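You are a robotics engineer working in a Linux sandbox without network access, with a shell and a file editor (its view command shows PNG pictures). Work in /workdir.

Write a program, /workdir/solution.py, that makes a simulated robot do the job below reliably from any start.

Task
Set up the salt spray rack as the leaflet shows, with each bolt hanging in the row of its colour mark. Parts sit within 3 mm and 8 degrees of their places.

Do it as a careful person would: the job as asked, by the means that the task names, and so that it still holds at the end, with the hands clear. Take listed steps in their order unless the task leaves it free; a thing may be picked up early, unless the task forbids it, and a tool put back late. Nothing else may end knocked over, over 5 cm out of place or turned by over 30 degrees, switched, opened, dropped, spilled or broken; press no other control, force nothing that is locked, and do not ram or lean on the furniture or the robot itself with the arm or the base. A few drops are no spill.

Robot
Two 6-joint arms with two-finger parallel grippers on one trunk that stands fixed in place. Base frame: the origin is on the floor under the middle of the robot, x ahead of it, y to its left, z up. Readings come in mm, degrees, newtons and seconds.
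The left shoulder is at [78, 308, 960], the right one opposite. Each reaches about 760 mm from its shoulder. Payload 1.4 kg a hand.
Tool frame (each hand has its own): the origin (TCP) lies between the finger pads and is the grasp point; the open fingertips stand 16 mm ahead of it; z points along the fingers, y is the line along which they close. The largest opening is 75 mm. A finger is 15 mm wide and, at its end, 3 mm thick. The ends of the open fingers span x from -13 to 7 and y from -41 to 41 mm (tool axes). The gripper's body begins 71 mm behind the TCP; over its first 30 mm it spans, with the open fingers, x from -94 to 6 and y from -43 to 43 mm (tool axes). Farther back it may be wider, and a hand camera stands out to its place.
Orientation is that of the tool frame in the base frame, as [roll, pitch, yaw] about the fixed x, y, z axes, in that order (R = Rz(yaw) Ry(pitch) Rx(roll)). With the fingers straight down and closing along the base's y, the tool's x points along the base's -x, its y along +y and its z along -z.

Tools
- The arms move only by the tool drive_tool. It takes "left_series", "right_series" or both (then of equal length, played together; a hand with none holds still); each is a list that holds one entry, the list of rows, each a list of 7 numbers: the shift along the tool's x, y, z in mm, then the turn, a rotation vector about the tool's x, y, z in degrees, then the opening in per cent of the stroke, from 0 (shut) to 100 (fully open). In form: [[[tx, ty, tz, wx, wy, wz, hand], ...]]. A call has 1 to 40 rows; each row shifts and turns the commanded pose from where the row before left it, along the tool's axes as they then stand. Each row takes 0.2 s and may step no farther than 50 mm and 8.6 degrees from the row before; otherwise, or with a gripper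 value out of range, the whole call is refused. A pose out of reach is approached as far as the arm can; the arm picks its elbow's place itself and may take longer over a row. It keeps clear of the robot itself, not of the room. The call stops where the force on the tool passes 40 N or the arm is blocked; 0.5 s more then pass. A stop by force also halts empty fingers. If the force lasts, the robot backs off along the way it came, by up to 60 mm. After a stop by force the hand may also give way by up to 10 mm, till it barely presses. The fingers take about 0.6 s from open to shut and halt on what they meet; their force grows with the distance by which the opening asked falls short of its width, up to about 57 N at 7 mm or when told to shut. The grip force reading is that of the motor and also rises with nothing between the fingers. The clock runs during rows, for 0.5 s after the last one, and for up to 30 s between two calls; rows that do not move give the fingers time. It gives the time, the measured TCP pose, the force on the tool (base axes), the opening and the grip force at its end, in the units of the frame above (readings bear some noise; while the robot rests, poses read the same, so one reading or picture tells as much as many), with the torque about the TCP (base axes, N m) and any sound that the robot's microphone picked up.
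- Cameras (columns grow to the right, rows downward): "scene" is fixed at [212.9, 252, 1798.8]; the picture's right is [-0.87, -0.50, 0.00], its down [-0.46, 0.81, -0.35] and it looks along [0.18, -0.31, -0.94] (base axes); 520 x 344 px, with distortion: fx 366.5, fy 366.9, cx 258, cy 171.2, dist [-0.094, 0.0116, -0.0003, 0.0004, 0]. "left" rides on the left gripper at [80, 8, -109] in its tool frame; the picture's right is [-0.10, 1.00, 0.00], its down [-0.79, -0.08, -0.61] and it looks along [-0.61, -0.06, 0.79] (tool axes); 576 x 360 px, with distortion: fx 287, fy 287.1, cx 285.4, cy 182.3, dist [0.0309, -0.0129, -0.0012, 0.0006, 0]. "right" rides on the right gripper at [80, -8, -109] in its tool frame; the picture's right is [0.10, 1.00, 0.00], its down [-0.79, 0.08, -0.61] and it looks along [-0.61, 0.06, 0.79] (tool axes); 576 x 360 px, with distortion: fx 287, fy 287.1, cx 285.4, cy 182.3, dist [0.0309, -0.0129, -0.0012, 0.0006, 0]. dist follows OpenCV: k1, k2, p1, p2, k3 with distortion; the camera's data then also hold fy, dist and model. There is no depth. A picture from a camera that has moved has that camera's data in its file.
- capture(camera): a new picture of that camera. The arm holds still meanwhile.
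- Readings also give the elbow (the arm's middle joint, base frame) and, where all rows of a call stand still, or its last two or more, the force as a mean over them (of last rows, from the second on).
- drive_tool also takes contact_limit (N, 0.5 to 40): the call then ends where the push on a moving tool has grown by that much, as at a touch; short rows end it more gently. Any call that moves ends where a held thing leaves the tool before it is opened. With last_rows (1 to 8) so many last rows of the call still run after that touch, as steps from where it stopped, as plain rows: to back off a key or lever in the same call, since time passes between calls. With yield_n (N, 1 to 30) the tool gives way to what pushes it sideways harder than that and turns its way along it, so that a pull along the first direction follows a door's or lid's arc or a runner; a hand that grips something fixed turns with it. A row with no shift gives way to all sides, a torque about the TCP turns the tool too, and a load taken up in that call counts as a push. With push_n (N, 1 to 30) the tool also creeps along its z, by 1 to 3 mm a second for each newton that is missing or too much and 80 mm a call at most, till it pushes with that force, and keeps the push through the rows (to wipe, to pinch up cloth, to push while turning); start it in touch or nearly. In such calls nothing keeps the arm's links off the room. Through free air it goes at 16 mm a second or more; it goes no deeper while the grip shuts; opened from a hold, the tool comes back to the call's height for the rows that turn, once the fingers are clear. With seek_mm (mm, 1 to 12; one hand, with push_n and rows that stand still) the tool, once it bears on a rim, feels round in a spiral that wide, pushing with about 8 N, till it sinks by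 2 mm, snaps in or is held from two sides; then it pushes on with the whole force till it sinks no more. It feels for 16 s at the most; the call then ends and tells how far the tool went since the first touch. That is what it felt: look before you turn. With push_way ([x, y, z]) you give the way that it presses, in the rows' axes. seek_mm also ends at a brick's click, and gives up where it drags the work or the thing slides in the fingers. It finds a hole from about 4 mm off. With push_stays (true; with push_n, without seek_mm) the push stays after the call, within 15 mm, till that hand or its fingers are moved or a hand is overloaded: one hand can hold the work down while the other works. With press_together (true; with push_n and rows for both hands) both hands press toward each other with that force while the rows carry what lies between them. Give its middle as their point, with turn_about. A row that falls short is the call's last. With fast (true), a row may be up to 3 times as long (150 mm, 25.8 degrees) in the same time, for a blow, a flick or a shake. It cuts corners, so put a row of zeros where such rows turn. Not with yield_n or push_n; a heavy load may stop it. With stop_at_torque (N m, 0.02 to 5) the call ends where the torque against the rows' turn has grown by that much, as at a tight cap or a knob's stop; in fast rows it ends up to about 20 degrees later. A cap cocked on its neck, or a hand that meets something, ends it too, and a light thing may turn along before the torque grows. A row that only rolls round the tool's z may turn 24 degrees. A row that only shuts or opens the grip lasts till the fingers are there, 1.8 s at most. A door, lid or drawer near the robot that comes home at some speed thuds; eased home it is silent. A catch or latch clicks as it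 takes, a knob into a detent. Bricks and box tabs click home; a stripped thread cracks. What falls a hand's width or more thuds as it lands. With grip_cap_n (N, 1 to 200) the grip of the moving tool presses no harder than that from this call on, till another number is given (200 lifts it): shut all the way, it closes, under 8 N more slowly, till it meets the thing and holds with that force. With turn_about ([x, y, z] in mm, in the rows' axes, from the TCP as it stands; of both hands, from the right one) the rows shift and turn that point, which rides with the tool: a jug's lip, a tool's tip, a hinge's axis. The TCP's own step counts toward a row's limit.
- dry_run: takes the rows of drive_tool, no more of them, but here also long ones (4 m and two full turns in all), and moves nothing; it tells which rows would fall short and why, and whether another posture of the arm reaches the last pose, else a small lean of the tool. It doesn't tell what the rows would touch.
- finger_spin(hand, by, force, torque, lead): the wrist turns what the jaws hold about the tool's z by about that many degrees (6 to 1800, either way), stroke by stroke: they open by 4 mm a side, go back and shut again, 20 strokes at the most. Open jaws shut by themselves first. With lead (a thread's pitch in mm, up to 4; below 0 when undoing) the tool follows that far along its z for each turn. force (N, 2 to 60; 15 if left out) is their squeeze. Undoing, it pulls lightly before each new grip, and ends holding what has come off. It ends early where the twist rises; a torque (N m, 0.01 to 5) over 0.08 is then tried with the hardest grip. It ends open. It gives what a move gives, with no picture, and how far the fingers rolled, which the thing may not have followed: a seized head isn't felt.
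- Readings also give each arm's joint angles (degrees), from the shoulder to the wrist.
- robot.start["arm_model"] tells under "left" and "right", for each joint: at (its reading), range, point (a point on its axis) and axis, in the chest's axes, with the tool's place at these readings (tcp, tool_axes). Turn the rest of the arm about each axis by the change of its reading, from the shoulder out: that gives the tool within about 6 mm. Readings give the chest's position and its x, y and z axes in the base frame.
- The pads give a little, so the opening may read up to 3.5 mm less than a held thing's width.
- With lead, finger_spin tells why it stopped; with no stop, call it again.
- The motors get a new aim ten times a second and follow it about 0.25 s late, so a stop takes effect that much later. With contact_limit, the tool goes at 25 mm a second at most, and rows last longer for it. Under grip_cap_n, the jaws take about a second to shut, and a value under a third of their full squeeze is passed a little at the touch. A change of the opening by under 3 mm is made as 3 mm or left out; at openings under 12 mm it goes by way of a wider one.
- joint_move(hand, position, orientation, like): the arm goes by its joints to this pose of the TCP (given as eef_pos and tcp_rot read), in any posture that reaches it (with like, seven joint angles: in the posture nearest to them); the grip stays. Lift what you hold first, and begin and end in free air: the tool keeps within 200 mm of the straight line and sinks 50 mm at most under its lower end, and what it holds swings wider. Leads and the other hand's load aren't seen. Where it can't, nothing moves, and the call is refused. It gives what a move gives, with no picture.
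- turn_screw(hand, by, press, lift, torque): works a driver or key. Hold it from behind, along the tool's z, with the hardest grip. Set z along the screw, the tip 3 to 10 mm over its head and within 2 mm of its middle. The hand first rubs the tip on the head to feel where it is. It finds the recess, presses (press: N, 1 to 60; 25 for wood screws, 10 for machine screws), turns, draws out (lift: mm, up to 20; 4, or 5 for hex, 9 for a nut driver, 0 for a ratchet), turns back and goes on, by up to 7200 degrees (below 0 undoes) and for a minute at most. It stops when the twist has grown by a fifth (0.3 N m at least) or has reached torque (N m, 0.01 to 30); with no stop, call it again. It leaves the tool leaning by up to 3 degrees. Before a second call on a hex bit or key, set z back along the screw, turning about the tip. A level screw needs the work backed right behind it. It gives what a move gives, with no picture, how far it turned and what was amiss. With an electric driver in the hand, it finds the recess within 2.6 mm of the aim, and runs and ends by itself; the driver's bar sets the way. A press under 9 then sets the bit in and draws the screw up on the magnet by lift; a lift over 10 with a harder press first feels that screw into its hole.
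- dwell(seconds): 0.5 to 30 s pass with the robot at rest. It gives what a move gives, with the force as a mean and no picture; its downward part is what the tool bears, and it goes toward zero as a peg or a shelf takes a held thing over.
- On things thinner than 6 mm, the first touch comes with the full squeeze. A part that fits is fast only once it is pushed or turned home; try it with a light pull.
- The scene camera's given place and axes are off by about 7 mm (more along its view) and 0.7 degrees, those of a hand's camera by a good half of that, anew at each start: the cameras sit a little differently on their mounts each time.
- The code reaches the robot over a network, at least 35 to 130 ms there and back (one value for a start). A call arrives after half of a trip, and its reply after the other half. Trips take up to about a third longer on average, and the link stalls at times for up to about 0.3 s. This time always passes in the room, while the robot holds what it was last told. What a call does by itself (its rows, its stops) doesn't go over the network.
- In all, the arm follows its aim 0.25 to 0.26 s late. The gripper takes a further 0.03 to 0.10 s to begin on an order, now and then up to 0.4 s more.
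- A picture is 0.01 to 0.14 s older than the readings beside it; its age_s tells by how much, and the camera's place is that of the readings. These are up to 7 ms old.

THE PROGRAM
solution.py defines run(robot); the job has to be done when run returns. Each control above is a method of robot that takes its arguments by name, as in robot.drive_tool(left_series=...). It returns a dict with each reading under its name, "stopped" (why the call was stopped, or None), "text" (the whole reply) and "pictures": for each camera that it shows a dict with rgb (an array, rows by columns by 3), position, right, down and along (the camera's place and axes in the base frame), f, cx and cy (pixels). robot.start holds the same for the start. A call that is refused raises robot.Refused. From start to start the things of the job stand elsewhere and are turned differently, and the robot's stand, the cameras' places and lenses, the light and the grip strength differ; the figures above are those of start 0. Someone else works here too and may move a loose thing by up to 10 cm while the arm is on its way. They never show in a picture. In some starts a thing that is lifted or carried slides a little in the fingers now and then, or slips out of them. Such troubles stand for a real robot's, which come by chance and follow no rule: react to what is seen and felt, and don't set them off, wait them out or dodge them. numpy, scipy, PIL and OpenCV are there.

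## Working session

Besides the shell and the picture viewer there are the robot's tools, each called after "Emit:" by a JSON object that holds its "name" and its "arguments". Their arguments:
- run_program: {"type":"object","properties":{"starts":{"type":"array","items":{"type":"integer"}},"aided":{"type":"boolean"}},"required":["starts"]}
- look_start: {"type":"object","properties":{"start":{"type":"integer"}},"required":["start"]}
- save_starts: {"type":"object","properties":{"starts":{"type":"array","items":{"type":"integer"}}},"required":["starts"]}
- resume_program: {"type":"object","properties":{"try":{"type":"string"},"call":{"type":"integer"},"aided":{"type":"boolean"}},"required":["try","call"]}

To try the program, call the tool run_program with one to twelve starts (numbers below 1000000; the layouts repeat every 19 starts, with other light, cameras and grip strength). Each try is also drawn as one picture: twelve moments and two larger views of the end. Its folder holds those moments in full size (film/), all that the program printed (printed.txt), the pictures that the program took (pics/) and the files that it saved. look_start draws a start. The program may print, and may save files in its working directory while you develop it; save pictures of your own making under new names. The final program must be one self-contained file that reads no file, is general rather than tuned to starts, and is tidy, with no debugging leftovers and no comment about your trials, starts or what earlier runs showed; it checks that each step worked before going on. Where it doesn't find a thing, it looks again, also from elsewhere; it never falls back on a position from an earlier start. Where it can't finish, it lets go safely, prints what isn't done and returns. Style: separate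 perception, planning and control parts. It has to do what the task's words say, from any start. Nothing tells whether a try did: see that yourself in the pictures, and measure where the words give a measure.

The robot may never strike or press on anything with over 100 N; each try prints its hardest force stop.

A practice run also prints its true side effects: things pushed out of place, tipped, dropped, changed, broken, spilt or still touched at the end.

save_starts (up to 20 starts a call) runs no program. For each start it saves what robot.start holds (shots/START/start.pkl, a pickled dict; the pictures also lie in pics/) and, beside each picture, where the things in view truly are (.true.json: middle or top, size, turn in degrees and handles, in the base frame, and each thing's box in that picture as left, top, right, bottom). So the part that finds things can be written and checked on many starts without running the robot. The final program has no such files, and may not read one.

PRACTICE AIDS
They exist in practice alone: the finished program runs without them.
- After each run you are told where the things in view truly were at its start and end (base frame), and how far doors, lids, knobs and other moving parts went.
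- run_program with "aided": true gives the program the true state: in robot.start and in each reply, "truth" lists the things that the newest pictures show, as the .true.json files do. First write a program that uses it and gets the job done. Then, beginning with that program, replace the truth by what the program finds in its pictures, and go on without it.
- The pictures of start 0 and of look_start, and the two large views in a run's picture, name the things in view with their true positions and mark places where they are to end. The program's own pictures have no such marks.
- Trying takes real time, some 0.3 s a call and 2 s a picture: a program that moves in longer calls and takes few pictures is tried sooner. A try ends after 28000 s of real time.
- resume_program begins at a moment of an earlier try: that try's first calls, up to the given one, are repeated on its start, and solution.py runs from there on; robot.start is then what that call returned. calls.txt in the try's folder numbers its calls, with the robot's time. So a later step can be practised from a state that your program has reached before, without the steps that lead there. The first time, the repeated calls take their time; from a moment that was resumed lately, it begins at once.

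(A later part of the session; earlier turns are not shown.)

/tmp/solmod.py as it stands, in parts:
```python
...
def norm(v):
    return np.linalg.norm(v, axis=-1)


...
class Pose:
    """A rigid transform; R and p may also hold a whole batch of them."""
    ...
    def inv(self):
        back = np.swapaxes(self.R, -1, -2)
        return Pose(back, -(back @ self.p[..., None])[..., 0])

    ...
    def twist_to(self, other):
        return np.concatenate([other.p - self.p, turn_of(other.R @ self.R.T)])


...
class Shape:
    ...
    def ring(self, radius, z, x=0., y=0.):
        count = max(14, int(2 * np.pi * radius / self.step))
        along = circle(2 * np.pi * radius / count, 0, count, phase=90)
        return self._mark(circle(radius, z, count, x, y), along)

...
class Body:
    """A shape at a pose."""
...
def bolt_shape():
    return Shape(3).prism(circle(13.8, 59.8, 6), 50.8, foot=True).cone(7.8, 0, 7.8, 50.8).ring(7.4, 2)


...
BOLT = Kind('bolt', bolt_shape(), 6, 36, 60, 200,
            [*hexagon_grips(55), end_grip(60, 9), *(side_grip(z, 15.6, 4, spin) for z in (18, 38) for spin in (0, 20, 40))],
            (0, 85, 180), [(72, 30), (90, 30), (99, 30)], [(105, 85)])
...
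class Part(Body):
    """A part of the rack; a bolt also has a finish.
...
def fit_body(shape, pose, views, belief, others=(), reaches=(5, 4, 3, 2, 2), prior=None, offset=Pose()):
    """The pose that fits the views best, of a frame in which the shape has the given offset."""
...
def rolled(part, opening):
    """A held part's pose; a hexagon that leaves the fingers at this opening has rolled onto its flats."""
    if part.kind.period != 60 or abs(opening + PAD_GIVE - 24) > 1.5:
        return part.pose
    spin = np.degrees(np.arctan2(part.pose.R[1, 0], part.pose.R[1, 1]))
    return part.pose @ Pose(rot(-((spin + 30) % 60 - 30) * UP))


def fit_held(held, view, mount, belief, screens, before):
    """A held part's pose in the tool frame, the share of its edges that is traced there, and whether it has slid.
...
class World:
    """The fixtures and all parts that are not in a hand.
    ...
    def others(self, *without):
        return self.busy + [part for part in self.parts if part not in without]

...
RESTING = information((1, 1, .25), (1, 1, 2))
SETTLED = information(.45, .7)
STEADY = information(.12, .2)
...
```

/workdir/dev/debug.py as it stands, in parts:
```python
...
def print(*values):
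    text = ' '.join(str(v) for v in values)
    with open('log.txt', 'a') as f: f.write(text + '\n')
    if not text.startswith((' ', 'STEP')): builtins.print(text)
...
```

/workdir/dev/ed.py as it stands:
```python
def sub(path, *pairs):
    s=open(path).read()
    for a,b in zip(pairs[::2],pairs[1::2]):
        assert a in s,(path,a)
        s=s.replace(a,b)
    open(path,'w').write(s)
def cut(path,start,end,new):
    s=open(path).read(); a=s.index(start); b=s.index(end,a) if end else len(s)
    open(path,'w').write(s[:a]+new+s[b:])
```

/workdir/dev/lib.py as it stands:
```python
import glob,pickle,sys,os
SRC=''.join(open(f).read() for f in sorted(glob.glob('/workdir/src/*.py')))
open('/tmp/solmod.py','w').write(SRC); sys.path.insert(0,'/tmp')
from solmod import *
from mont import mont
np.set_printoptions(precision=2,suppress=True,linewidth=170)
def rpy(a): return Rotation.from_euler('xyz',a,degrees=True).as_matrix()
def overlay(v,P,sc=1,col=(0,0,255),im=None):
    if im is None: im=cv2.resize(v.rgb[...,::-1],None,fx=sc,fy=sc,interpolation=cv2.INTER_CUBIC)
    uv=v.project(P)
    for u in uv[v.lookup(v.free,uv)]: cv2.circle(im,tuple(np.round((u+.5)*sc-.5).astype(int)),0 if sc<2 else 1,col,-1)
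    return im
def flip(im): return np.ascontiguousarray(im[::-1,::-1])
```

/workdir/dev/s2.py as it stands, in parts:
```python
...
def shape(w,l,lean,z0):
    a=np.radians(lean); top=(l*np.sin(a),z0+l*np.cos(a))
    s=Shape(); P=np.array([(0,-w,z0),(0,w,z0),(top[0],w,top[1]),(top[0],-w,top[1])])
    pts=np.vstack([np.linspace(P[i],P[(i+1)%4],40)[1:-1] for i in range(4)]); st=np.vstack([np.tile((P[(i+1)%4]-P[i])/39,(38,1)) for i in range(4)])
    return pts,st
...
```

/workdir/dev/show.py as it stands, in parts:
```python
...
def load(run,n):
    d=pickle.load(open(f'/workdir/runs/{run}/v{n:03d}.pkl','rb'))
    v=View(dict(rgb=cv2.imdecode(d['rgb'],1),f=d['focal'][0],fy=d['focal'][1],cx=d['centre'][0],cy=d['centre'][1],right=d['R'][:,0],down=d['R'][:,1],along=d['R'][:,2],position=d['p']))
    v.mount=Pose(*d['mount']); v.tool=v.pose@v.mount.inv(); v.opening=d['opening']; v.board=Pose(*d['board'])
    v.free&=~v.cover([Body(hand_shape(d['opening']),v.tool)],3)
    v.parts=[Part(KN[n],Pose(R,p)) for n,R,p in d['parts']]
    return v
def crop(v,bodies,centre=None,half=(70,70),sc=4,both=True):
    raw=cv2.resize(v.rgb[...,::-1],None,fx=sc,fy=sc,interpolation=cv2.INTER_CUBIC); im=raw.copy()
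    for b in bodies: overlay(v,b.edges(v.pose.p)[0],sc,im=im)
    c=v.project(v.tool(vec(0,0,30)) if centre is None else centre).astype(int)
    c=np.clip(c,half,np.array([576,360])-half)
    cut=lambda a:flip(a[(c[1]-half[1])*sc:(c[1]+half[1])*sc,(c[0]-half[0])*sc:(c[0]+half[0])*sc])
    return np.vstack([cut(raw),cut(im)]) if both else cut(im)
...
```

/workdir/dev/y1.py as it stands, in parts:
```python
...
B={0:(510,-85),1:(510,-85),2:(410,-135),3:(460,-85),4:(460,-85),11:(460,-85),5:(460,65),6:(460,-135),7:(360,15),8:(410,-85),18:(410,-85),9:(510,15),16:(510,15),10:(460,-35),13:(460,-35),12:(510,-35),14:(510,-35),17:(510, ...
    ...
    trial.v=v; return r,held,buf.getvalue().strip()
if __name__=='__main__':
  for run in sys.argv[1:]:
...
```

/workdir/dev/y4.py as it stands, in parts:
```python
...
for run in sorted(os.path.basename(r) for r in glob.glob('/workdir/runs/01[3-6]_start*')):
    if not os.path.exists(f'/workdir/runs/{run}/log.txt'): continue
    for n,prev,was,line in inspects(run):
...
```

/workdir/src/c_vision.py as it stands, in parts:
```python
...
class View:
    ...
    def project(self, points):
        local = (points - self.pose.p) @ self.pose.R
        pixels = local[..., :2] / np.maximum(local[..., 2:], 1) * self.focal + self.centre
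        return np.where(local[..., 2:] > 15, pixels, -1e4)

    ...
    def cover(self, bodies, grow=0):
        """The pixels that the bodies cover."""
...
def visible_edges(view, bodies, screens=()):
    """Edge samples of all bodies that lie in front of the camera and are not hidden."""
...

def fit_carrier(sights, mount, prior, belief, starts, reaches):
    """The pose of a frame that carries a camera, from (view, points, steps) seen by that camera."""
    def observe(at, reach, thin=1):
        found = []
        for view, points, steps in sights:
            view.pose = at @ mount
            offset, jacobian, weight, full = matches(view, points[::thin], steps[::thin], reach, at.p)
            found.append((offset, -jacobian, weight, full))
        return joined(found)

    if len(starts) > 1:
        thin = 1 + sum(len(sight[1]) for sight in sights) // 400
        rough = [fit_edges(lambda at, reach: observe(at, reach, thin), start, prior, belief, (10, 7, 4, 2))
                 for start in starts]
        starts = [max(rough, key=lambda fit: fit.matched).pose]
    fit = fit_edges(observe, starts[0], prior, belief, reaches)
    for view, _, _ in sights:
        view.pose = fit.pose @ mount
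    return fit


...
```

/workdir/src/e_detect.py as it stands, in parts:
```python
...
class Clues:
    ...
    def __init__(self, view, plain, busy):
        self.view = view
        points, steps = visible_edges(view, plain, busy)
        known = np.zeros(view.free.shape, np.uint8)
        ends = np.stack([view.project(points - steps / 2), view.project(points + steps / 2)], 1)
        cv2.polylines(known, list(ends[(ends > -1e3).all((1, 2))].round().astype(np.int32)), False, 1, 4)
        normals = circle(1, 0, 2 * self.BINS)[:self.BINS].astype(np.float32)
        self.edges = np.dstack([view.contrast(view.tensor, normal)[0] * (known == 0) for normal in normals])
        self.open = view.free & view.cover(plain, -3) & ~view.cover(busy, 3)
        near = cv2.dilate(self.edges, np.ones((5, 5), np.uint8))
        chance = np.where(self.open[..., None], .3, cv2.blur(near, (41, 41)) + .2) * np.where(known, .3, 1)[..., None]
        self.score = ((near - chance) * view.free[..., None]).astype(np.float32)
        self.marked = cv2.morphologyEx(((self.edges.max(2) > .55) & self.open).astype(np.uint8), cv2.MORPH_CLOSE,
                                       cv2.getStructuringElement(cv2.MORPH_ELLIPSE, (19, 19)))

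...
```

```bash
cd /workdir; cp -r src old/src_023; cd dev; python - <<'E'
from ed import *
sub('../src/c_vision.py', '''def fit_carrier(''', '''def edge_pixels(view, bodies, screens, width):
    """The pixels within lines of this width along the visible edges of the bodies."""
    points, steps = visible_edges(view, bodies, screens)
    ends = np.stack([view.project(points - steps / 2), view.project(points + steps / 2)], 1)
    return cv2.polylines(np.zeros(view.free.shape, np.uint8), list(ends[(ends > -1e3).all((1, 2))].round().astype(np.int32)),
                         False, 1, width) > 0


def fit_carrier(''')
sub('../src/e_detect.py', '''        points, steps = visible_edges(view, plain, busy)
        known = np.zeros(view.free.shape, np.uint8)
        ends = np.stack([view.project(points - steps / 2), view.project(points + steps / 2)], 1)
        cv2.polylines(known, list(ends[(ends > -1e3).all((1, 2))].round().astype(np.int32)), False, 1, 4)
''', '''        known = edge_pixels(view, plain, busy, 4)
''', "* (known == 0) for", "* ~known for")
E
cat > y6.py <<'E'
from y1 import *
import copy
def masked(v,w,held,width,inner):
    v2=copy.copy(v); plain=w.fixtures+w.parts
    m=edge_pixels(v,plain,w.busy,width)
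    if inner: m&=~v.cover([Body(held.shape,v.tool@held.pose)],-inner)
    v2.free=v.free&~m; return v2
def trial2(run,n,before,width,inner):
    v=load(run,n); w=World(v.board); w.parts=v.parts[:-1]; bx,by=B[int(run.split('start')[1])%19]; w.platform.pose=v.board@Pose(None,(-bx,-by,0)); p=v.parts[-1]
    held=Part(p.kind,v.tool.inv()@p.pose); held.pose=rolled(held,v.opening)
    if width: v=masked(v,w,held,width,inner)
    buf=io.StringIO()
    with contextlib.redirect_stdout(buf): r=fit_held(held,v,v.mount,RESTING if before==0 else STEADY,w.fixtures+w.others(),before)
    return r,held,buf.getvalue().strip(),v
if __name__=='__main__':
    run=sys.argv[1]
    for n in map(int,sys.argv[2:]):
        for width,inner in ((0,0),(2,0),(3,0),(3,5)):
            r,held,out,v=trial2(run,n,1.,width,inner); print(n,width,inner,re.sub(r'\[.*?\] ','',out,count=1)[8:], (r[0].p))
E
python y6.py 023_start140 101 102 103 104 105 106 107 122 128
```

```text
101 0 0 SLID 0.24 0.67 41 44 5.1 [ 5.19 -1.5   2.19  1.84  4.61  0.31] [-8.28 -1.51 64.77]
101 2 0 SLID 0.23 0.69 37 31 5.3 [ 5.49 -1.74  2.39  2.25  5.08 -0.75] [-7.98 -1.75 64.97]
101 3 0 SLID 0.21 0.74 34 26 5.3 [ 5.4  -1.75  2.43  2.28  5.02 -0.77] [-8.07 -1.76 65.01]
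101 3 5 SLID 0.21 0.64 37 36 2.4 [-0.22 -0.57  3.33  1.43  0.48 -0.71] [-13.68  -0.57  65.91]
102 0 0 SLID 0.59 0.67 44 49 3.1 [ 4.47 -0.3   0.67  0.15  4.35  0.28] [-3.81 -1.81 65.44]
102 2 0  0.62 0.64 38 39 0.9 [ 0.34 -0.22  1.47  0.14  1.02  0.45] [-8.26 -1.57 64.79]
102 3 0  0.62 0.66 35 37 0.9 [ 0.31 -0.21  1.47  0.12  0.99  0.47] [-8.26 -1.57 64.79]
102 3 5  0.62 0.66 35 37 0.9 [ 0.31 -0.21  1.47  0.12  0.99  0.47] [-8.26 -1.57 64.79]
103 0 0  0.49 0.56 49 47 1.1 [-2.2  -0.23  0.83  0.31 -1.53  0.02] [-3.87 -1.85 65.4 ]
103 2 0 SLID 0.47 0.63 45 38 6.2 [-9.86  1.42 -0.11 -2.54 -9.47  3.41] [-13.68  -0.38  65.3 ]
103 3 0 SLID 0.5 0.62 42 36 6.2 [-9.92  1.41  0.07 -2.53 -9.36  3.26] [-13.74  -0.39  65.48]
103 3 5 SLID 0.5 0.56 42 42 1.2 [-2.19 -0.26  0.44  0.23 -1.7   0.2 ] [-6.01 -2.06 65.85]
104 0 0 SLID 0.59 0.7 42 39 2.0 [-4.75  0.18  2.87  0.02 -2.71  0.06] [-8.62 -1.67 68.27]
104 2 0 SLID 0.59 0.73 36 34 1.9 [-3.68 -0.02  0.92  0.11 -2.88  0.42] [-7.55 -1.87 66.32]
104 3 0 SLID 0.6 0.74 33 32 1.9 [-3.55 -0.06  0.8   0.11 -2.81  0.49] [-7.42 -1.91 66.2 ]
104 3 5 SLID 0.6 0.74 33 32 1.9 [-3.55 -0.06  0.8   0.11 -2.81  0.49] [-7.42 -1.91 66.2 ]
105 0 0 SLID 0.49 0.66 49 39 2.7 [-6.4   0.3   3.95 -0.02 -3.62 -0.03] [-8.26 -1.8  67.53]
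105 2 0 SLID 0.47 0.68 44 36 2.7 [-6.32  0.26  3.9  -0.04 -3.56  0.13] [-8.18 -1.85 67.49]
105 3 0 SLID 0.49 0.65 42 36 2.5 [-5.55  0.27  2.86 -0.04 -3.45 -0.12] [-7.41 -1.84 66.45]
105 3 5 SLID 0.49 0.65 42 36 2.5 [-5.55  0.27  2.86 -0.04 -3.45 -0.12] [-7.41 -1.84 66.45]
106 0 0  0.64 0.66 38 39 0.4 [-0.26  0.54  0.7  -0.48  0.2   0.22] [-8.26 -1.76 67.53]
106 2 0  0.67 0.67 30 30 0.8 [-1.8   0.15  1.15 -0.09 -0.87  0.07] [-8.27 -1.78 67.52]
106 3 0  0.73 0.72 26 27 0.2 [-0.12  0.09 -0.23 -0.08 -0.2   0.25] [-8.27 -1.78 67.52]
106 3 5  0.71 0.72 31 31 0.2 [ 0.29  0.07 -0.39 -0.06  0.03  0.4 ] [-8.26 -1.78 67.53]
107 0 0  0.63 0.68 39 38 0.9 [-2.73 -0.13  2.78  0.22 -0.84 -0.05] [-6.83 -1.55 65.72]
107 2 0  0.67 0.7 35 36 1.0 [-2.81 -0.04  2.83  0.14 -0.88 -0.08] [-6.82 -1.51 65.72]
107 3 0  0.68 0.71 33 34 0.9 [-2.69 -0.02  2.79  0.12 -0.78 -0.04] [-6.82 -1.51 65.72]
107 3 5  0.68 0.71 34 35 0.9 [-2.64 -0.03  2.78  0.12 -0.75 -0.07] [-6.82 -1.51 65.72]
122 0 0  0.53 0.55 45 45 0.5 [-1.68  0.53  2.96 -0.39  0.15  0.01] [-8.37 -1.72 66.08]
122 2 0  0.57 0.58 36 37 0.3 [-1.12  0.4   1.87 -0.33  0.06  0.06] [-8.38 -1.74 66.08]
122 3 0  0.58 0.59 31 30 0.2 [-0.38  0.25  0.8  -0.21  0.12 -0.04] [-8.38 -1.74 66.08]
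122 3 5  0.54 0.54 37 38 0.3 [-1.08  0.4   1.86 -0.34  0.08  0.01] [-8.37 -1.74 66.08]
128 0 0 SLID 0.31 0.46 44 46 3.9 [ 4.62 -0.74  3.94  0.56  5.45 -0.4 ] [ 0.59 -3.49 68.61]
128 2 0 SLID 0.27 0.46 35 33 2.2 [ 1.75 -0.87  4.32  0.49  3.15  0.37] [-2.27 -3.61 68.99]
128 3 0 SLID 0.29 0.47 28 29 1.9 [ 0.94 -0.86  4.46  0.43  2.5   0.73] [-3.08 -3.6  69.13]
128 3 5 SLID 0.32 0.49 33 31 2.1 [ 1.32 -1.05  4.35  0.64  2.82  0.57] [-2.7  -3.79 69.02]
```

```bash
cd /workdir/dev; cat > y7.py <<'E'
from y6 import *
run='023_start140'
r,held,out,v=trial2(run,103,1.,3,0); true=r[0]
ims=[]
for n in (101,102,104,106,107):
    r,held,out,v=trial2(run,n,1.,3,0)
    w=World(v.board)
    f=fit_body(held.shape,v.tool@true,[v],STEADY,w.fixtures)
    print(n,round(f.traced,2),round(f.visible),'vs',out[:50])
    v.rgb=v.rgb.copy(); v.rgb[~v.free]=v.rgb[~v.free]//2+np.array([0,0,100],np.uint8)
    ims.append(np.vstack([crop(v,[Body(held.shape,v.tool@r[0])],half=(45,55),both=False),crop(v,[Body(held.shape,f.pose)],half=(45,55),both=False)]))
cv2.imwrite('/workdir/v/a.png',np.hstack(ims))
E
python y7.py
```

```text
101 0.48 30 vs inspect SLID 0.21 0.74 34 26 5.3 [ 0.08 -0.02  0.0
102 0.61 36 vs inspect  0.62 0.66 35 37 0.9 [ 0.02 -0.06  0.02  0
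104 0.58 30 vs inspect SLID 0.6 0.74 33 32 1.9 [-0.04 -0.04 -0.01
106 0.44 26 vs inspect  0.73 0.72 26 27 0.2 [-0.01  0.02 -0.01 -0
107 0.52 31 vs inspect  0.68 0.71 33 34 0.9 [-0.01 -0.05  0.    0
```

View /workdir/v/a.png

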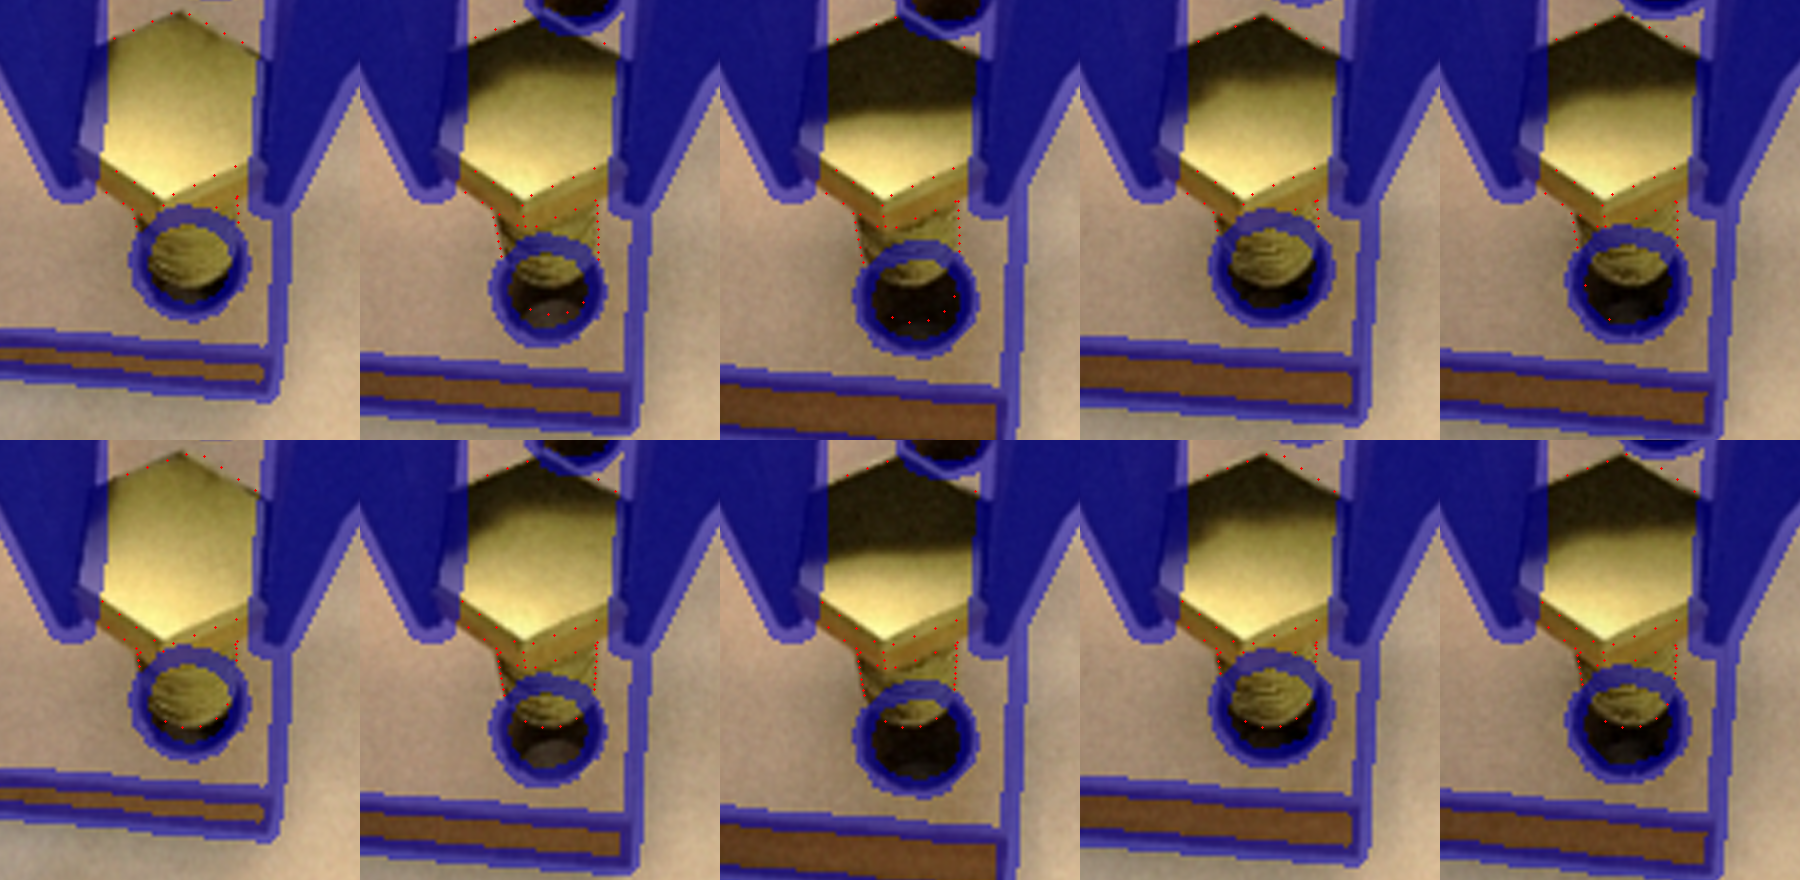

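```bash
cd /workdir/dev; cat > y8.py <<'E'
from y6 import *
import os
def carries(run):
    L=open(f'/workdir/runs/{run}/log.txt').read().split('\n'); cur=None; out=[]
    for i,(a,b) in enumerate(zip(L,L[1:])):
        if 'gripped' in a: cur=dict(n=[],fails=0,slid=0); out.append(cur)
        if cur is not None and a.startswith('    look') and b.startswith('    inspect'):
            forced=L[i-1].startswith('    lower') and cur['fails']>0
            cur['fails']+=L[i-1].startswith('    lower'); cur['slid']+='SLID' in b
            cur['n'].append((int(a.split()[1]),L[i-1].startswith('    lower'),forced))
    return [c for c in out if c['n']]
def replay(run,c,width,inner,limit=9):
    pose=None; before=0; res=[]
    for k,(n,low,forced) in enumerate(c['n'][:limit]):
        v=load(run,n); w=World(v.board); w.parts=v.parts[:-1]; bx,by=B[int(run.split('start')[1])%19]; w.platform.pose=v.board@Pose(None,(-bx,-by,0)); p=v.parts[-1]
        held=Part(p.kind,pose or v.tool.inv()@p.pose); held.pose=rolled(held,v.opening)
        v2=masked(v,w,held,width,inner) if width else v
        buf=io.StringIO()
        with contextlib.redirect_stdout(buf): pose,before,slid=fit_held(held,v2,v.mount,RESTING if k==0 or low else SETTLED if k==1 else STEADY,w.fixtures+w.others(),1. if forced else before)
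        d=(v.tool@pose).p-(v.tool@held.pose).p
        res.append((n,pose,before,slid,d,p.kind.name))
    return res
def heavy_tip(k):
    BOLT.shape=bolt_shape()
    for _ in range(k): BOLT.shape.ring(7.4,2)
if __name__=='__main__':
    run=sys.argv[1]
    for c in carries(run):
        if c['fails']<3: continue
        print('carry',c['n'][0][0],c['fails'])
        for tip in (0,1,2):
          for width,inner in ((0,0),(2,0)):
            heavy_tip(tip)
            print(' tip',tip,'w',width,' | '.join(f"{n}{'S'*int(s)} {b:.2f} {p.p[0]:.1f},{p.p[2]:.1f}" for n,p,b,s,d,_ in replay(run,c,width,inner)))
E
python y8.py 023_start140; python y8.py 022_start121
```

```text
carry 101 64
 tip 0 w 0 101S 0.63 -8.2,64.6 | 102 0.58 -8.0,64.7 | 103 0.54 -8.0,64.7 | 104 0.65 -7.7,64.7 | 105 0.60 -7.6,64.8 | 106 0.64 -7.0,64.9 | 107 0.62 -5.9,65.0 | 108 0.55 -6.1,65.0 | 109 0.63 -5.9,65.0
 tip 0 w 2 101 0.52 -12.3,62.9 | 102 0.54 -12.4,62.8 | 103 0.51 -12.4,62.8 | 104 0.55 -12.5,62.8 | 105S 0.65 -8.1,66.7 | 106 0.66 -8.1,66.7 | 107 0.68 -8.1,66.7 | 108 0.67 -8.2,66.7 | 109 0.66 -8.2,66.7
 tip 1 w 0 101 0.54 -12.3,62.9 | 102S 0.69 -3.4,64.8 | 103S 0.56 -0.9,66.8 | 104S 0.67 -7.3,67.6 | 105 0.66 -7.6,67.6 | 106 0.65 -7.7,67.5 | 107 0.67 -8.0,67.5 | 108 0.64 -8.2,67.5 | 109 0.64 -8.2,67.5
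 tip 1 w 2 101 0.56 -12.3,62.8 | 102 0.58 -12.5,62.8 | 103 0.54 -12.5,62.8 | 104 0.59 -12.6,62.8 | 105 0.60 -12.6,62.8 | 106S 0.70 -7.8,66.0 | 107 0.68 -7.7,66.1 | 108 0.66 -7.8,66.1 | 109 0.66 -7.7,66.1
 tip 2 w 0 101 0.58 -12.3,62.8 | 102 0.56 -12.5,62.8 | 103 0.55 -12.5,62.8 | 104 0.61 -12.5,62.8 | 105 0.63 -12.7,62.8 | 106 0.56 -12.6,62.8 | 107S 0.66 -4.7,65.4 | 108S 0.66 -9.2,68.2 | 109 0.66 -9.1,68.2
 tip 2 w 2 101 0.60 -12.4,62.8 | 102 0.60 -12.5,62.8 | 103 0.57 -12.5,62.8 | 104 0.62 -12.6,62.8 | 105 0.63 -12.6,62.7 | 106 0.59 -12.6,62.8 | 107 0.58 -12.6,62.8 | 108S 0.69 -8.9,66.3 | 109 0.68 -8.7,66.3
carry 133 18
 tip 0 w 0 133 0.59 8.4,65.4 | 134 0.56 8.3,65.5 | 135S 0.68 13.9,66.4 | 136 0.52 13.9,66.4 | 137 0.55 13.9,66.4 | 138 0.55 14.1,66.4 | 139 0.54 14.0,66.4 | 140 0.52 14.7,66.2 | 141 0.55 15.3,66.1
 tip 0 w 2 133 0.63 8.4,65.4 | 134 0.57 8.3,65.5 | 135S 0.65 13.6,66.6 | 136 0.56 13.6,66.6 | 137 0.54 13.6,66.6 | 138 0.56 13.7,66.6 | 139 0.56 13.7,66.6 | 140 0.59 13.7,66.7 | 141 0.57 13.7,66.7
 tip 1 w 0 133 0.61 8.3,65.4 | 134 0.59 8.2,65.5 | 135S 0.69 14.0,66.3 | 136 0.48 13.9,66.3 | 137 0.50 13.9,66.4 | 138 0.52 15.1,66.1 | 139 0.59 16.1,65.8 | 140 0.60 16.1,65.7 | 141 0.55 15.8,65.8
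 tip 1 w 2 133 0.66 8.3,65.4 | 134 0.60 8.2,65.5 | 135S 0.66 13.6,66.6 | 136 0.52 13.6,66.6 | 137 0.51 13.6,66.6 | 138 0.51 13.6,66.6 | 139 0.53 13.7,66.6 | 140 0.53 13.7,66.6 | 141 0.52 13.7,66.7
 tip 2 w 0 133 0.64 8.3,65.4 | 134 0.61 8.2,65.5 | 135S 0.70 14.0,66.3 | 136S 0.55 7.9,68.8 | 137 0.49 7.9,68.8 | 138 0.54 7.9,68.8 | 139S 0.61 16.6,65.0 | 140 0.62 16.5,65.0 | 141 0.56 16.0,65.2
 tip 2 w 2 133 0.68 8.3,65.4 | 134 0.63 8.2,65.5 | 135S 0.66 13.6,66.6 | 136S 0.56 7.8,68.9 | 137 0.52 7.9,68.9 | 138 0.53 7.9,68.9 | 139 0.49 7.8,68.9 | 140 0.52 7.8,68.9 | 141 0.56 7.9,68.9
```

```bash
cd /workdir/dev; python show.py 022_start121 133 134 135 136 137; grep -n "look 13[2-7] " -A3 ../runs/022_start121/log.txt | cut -c1-180 | head -30
```

```text
566:    look 132 r t 711.4 0.6 597 [-0.26  0.12  0.21 -0.    0.04  0.06]
567-    arrive [ 0.74 -2.08 -1.41 -0.39  0.17 -0.19]
568-    refit bolt 0.56 84 [ 0.04 -0.16 -0.1  -0.39 -0.99  0.1 ]
569-    at grip [0.81 0.8  0.41] [-0.06 -0.23  0.02]
--
571:    look 133 r t 716.2 0.59 468 [-0.38  0.69  0.13  0.01  0.01  0.22]
572-    inspect  0.59 0.59 58 58 0.2 [-0.5   0.07  0.09  0.03 -0.51 -0.03] [-0.91  0.12  0.66 -0.01 -0.69  0.01]
573-    reach [-1.68  0.02  1.04 -0.    0.02  0.05]
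574:    look 134 r t 717.7 0.6 494 [-0.58  0.16 -0.23 -0.01  0.08  0.08]
575-    inspect  0.56 0.56 58 58 0.2 [-0.15  0.02  0.08  0.03 -0.14  0.05] [-0.63  0.1   0.86  0.03 -0.17  0.27]
576:    look 135 r t 723.0 0.51 721 [-0.27  0.13 -0.25 -0.01  0.02  0.09]
577-    inspect SLID 0.47 0.68 58 61 4.9 [ 0.03  0.06 -0.02 -0.03  0.04  0.01] [ 5.65 -0.31  0.85  0.36  6.42  0.22]
578:    look 136 r t 726.9 0.5 710 [ 0.75 -0.73  0.37  0.01 -0.05 -0.05]
579-    inspect  0.53 0.54 61 61 0.4 [-0.02 -0.02 -0.    0.02 -0.01 -0.  ] [-1.03  0.05  1.21  0.13 -0.3   0.15]
580-    refit base 0.57 257 [-0.34  0.19 -0.22 -0.    0.    0.09]
581-    hover 0.5 [-0.59 -2.94 57.28 -0.48  0.14  0.09]
--
584:    look 137 r t 731.3 0.51 707 [ 0.18 -0.4   0.17 -0.   -0.04 -0.1 ]
585-    inspect  0.54 0.55 61 61 0.3 [-0.   -0.02  0.    0.02 -0.   -0.  ] [-0.7   0.03  1.01  0.12 -0.13  0.24]
586-      seen 0 [ 0.27  0.55 50.38  0.46 -0.12 -0.09]
587-    lower 42 [-0.95  0.14 50.96 -0.15  0.03  0.2 ] [2.2, 2.7, 5.6]
```

View /workdir/v/a.png

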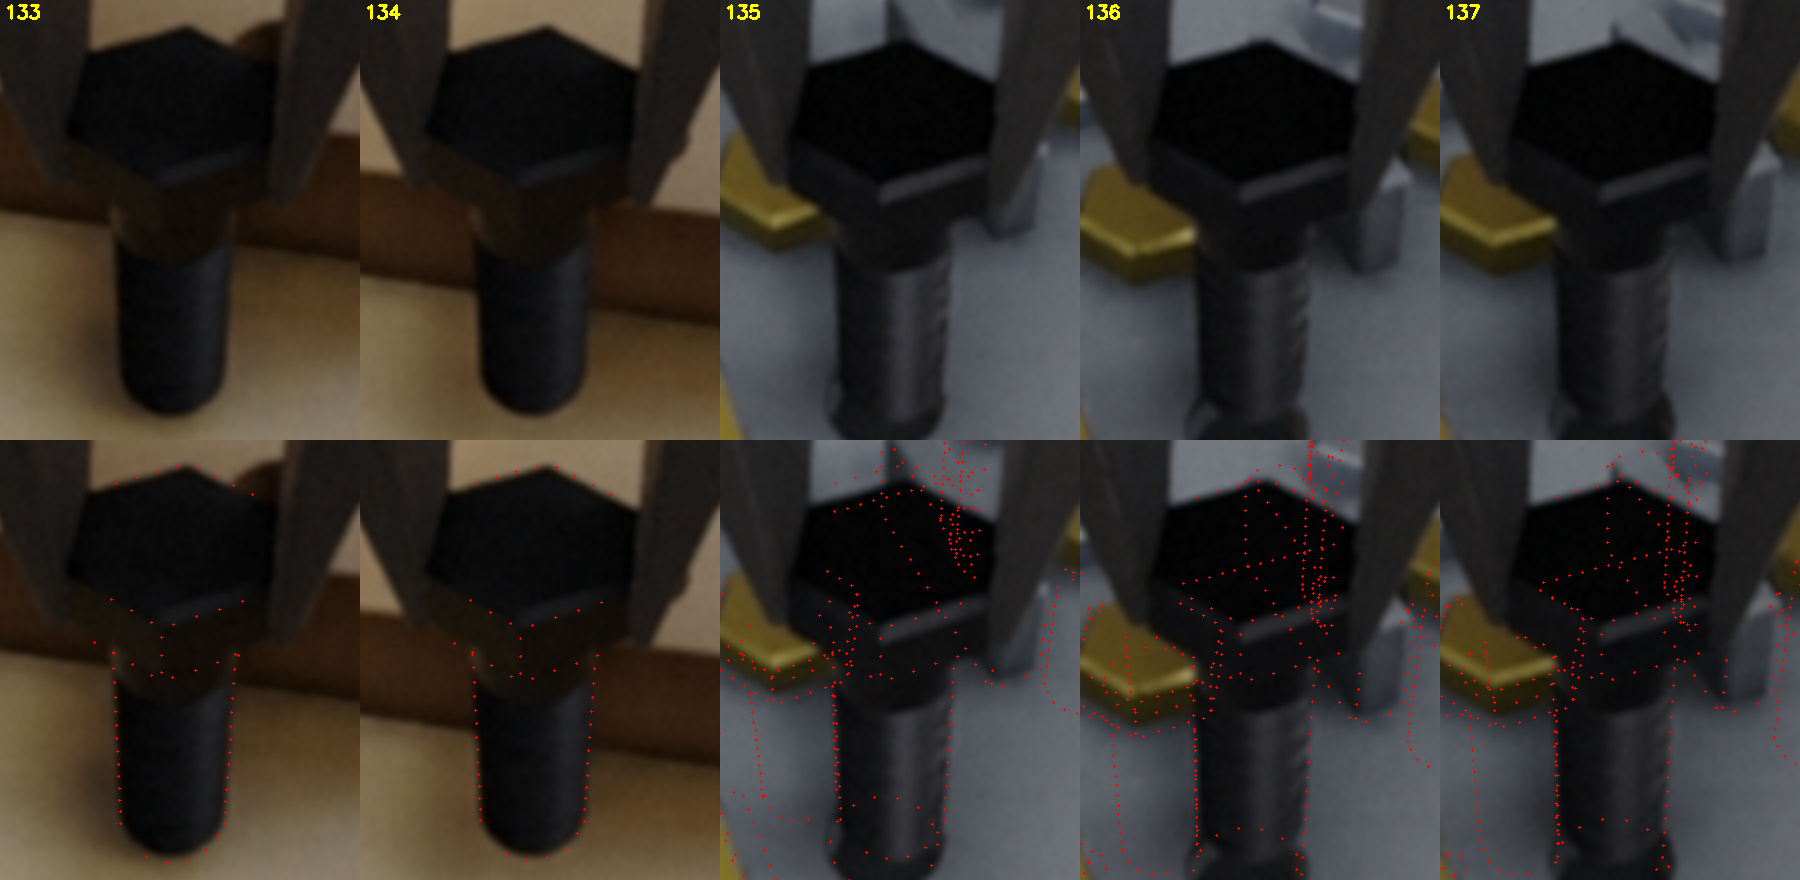

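```bash
cd /workdir/dev; cat > y9.py <<'E'
from y8 import *
for run in sys.argv[1:]:
    S=np.zeros(2,int); D=[]; T=[]
    for c in carries(run):
        rs=[replay(run,c,w,0,4) for w in (0,2)]
        S+=[sum(r[3] for r in res) for res in rs]
        a,b=rs[0][-1],rs[1][-1]; d=a[1].twist_to(b[1]); D.append(norm(d[:3])); T.append((a[2],b[2]))
        if norm(d[:3])>1.2 or any(r[3] for res in rs for r in res):
            print(run[-3:],a[5],'fails',c['fails'],*[' '.join(f"{r[0]}{'S'*int(r[3])}:{r[2]:.2f}" for r in res)+' |' for res in rs],d.round(1))
    print(run,'slids',S,'median diff',np.median(D).round(2),'traced',np.mean(T,0).round(2),flush=True)
E
(python y9.py 023_start130 023_start139 023_start141 024_start142 > /tmp/a.txt &  python y9.py 023_start140 023_start142 023_start143 024_start130 > /tmp/b.txt; wait); cat /tmp/a.txt /tmp/b.txt
```

```text
130 bolt fails 0 51:0.63 52:0.64 53S:0.63 | 51:0.63 52:0.64 53S:0.63 | [ 0.  0. -0. -0. -0.  0.]
130 bolt fails 0 102:0.54 103:0.60 104:0.55 | 102:0.54 103:0.60 104S:0.64 | [ 2.6 -0.3 -1.9  0.1  3.7 -0.5]
130 tube fails 2 117:0.65 118S:0.83 119:0.64 120:0.74 | 117:0.66 118S:0.83 119:0.66 120:0.74 | [ 0.  0.  0. -0. -0.  0.]
023_start130 slids [2 3] median diff 0.03 traced [0.61 0.62]
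139 nut fails 0 24:0.50 25:0.44 26:0.46 | 24:0.47 25S:0.60 26:0.52 | [-0.  -0.2  1.3 -0.   3.2 -0. ]
139 post fails 0 29:0.47 30:0.45 31S:0.58 32:0.53 | 29:0.47 30:0.48 31S:0.56 32:0.56 | [-0.  -0.  -0.1  0.1 -0.3 -0. ]
139 post fails 0 40:0.55 41:0.61 42:0.47 | 40S:0.65 41:0.63 42:0.50 | [-0.4  0.  -0.3 -0.1 -0.8 -0.1]
139 bolt fails 0 73:0.55 74:0.49 75:0.51 | 73:0.56 74S:0.58 75:0.54 | [-2.1  0.2  0.4 -0.3 -2.2  0.1]
139 tube fails 0 88:0.48 89:0.47 90S:0.64 91:0.65 | 88:0.46 89:0.48 90S:0.64 91:0.65 | [ 0.  -0.   0.   0.1  0.2 -0. ]
139 tube fails 0 94:0.82 95:0.83 96S:0.66 97:0.58 | 94:0.85 95:0.84 96S:0.69 97:0.64 | [ 1.  -0.2 -1.   0.   0.1 -0.2]
023_start139 slids [3 6] median diff 0.09 traced [0.58 0.59]
023_start141 slids [0 0] median diff 0.04 traced [0.62 0.61]
142 post fails 0 29:0.57 30:0.64 31:0.51 | 29:0.56 30:0.63 31S:0.60 | [ 0.2 -0.1  1.1  0.   0.5 -0. ]
142 bolt fails 0 57:0.54 58S:0.65 59S:0.62 60:0.61 | 57:0.55 58:0.56 59S:0.61 60:0.58 | [ 0.3  0.1 -0.5 -0.  -0.1  0.1]
142 bolt fails 0 105:0.71 106:0.71 107S:0.71 108:0.70 | 105:0.71 106:0.71 107S:0.65 108:0.67 | [-0.7  0.   1.  -0.  -2.3  0. ]
142 funnel fails 0 124S:0.72 125:0.64 126:0.65 127:0.65 | 124S:0.73 125:0.62 126:0.65 127:0.66 | [ 0.4  0.  -0.6 -0.1  0.1  0.1]
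024_start142 slids [4 4] median diff 0.04 traced [0.65 0.65]
140 bolt fails 0 64:0.63 65:0.67 66:0.60 | 64S:0.66 65:0.68 66:0.57 | [ 1.7 -0.3 -2.   0.2  0.6 -0.1]
140 bolt fails 0 74:0.38 75:0.36 76S:0.54 | 74:0.38 75:0.36 76S:0.54 | [0. 0. 0. 0. 0. 0.]
140 bolt fails 64 101S:0.63 102:0.58 103:0.54 104:0.65 | 101:0.52 102:0.54 103:0.51 104:0.55 | [-4.8  1.  -1.9 -0.6 -4.9 -1. ]
140 bolt fails 0 181:0.52 182:0.47 183S:0.55 184:0.48 | 181:0.52 182S:0.52 183S:0.55 184S:0.56 | [-1.5  0.4  5.  -0.1 -4.3  0.1]
023_start140 slids [3 5] median diff 0.03 traced [0.6 0.6]
142 bolt fails 0 95:0.77 96:0.77 97S:0.76 98:0.76 | 95:0.79 96:0.77 97:0.68 98:0.74 | [ 2.  -0.1 -2.3  0.1  3.4 -0.1]
142 tube fails 0 113S:0.75 114:0.77 115:0.59 | 113:0.52 114:0.50 115S:0.60 | [-0.3 -0.3  0.4  0.4  0.7 -0.1]
023_start142 slids [2 1] median diff 0.05 traced [0.6 0.6]
143 nut fails 4 14:0.67 15:0.74 16S:0.73 17S:0.62 | 14:0.67 15:0.74 16S:0.64 17S:0.62 | [ 0.1  0.   0.2  0.3  0.7 -0.3]
143 nut fails 1 25:0.58 26:0.65 27S:0.79 28:0.80 | 25:0.58 26:0.65 27S:0.79 28:0.80 | [ 0. -0. -0.  0. -0.  0.]
143 post fails 0 44:0.68 45:0.61 46:0.55 | 44:0.68 45S:0.70 46:0.61 | [-1.   0.1 -0.8 -0.1 -0.5  0.2]
143 bolt fails 0 72:0.60 73:0.59 74:0.59 | 72:0.55 73S:0.69 74:0.69 | [ 1.   0.  -2.2 -0.   3.6  0. ]
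023_start143 slids [3 5] median diff 0.04 traced [0.64 0.65]
130 nut fails 0 19:0.46 20:0.58 21S:0.57 22:0.62 | 19:0.46 20:0.50 21:0.43 22S:0.62 | [ 1.2 -0.2 -1.7  0.4  1.  -0.3]
130 bolt fails 1 50:0.62 51:0.68 52S:0.62 53:0.62 | 50:0.61 51:0.68 52S:0.62 53:0.59 | [ 4.1  0.4 -5.  -0.4  7.6  0.5]
130 bolt fails 1 70S:0.59 71:0.58 72:0.54 73:0.54 | 70S:0.62 71:0.66 72S:0.61 73:0.66 | [ 1.5 -0.6 -4.6  0.4  4.6 -0.4]
130 tube fails 0 93S:0.71 94:0.75 | 93S:0.71 94:0.75 | [0. 0. 0. 0. 0. 0.]
130 tube fails 0 97:0.62 98:0.57 99S:0.67 100:0.71 | 97:0.63 98:0.57 99S:0.67 100:0.72 | [ 0. -0. -0.  0.  0.  0.]
024_start130 slids [5 6] median diff 0.06 traced [0.6  0.61]
```

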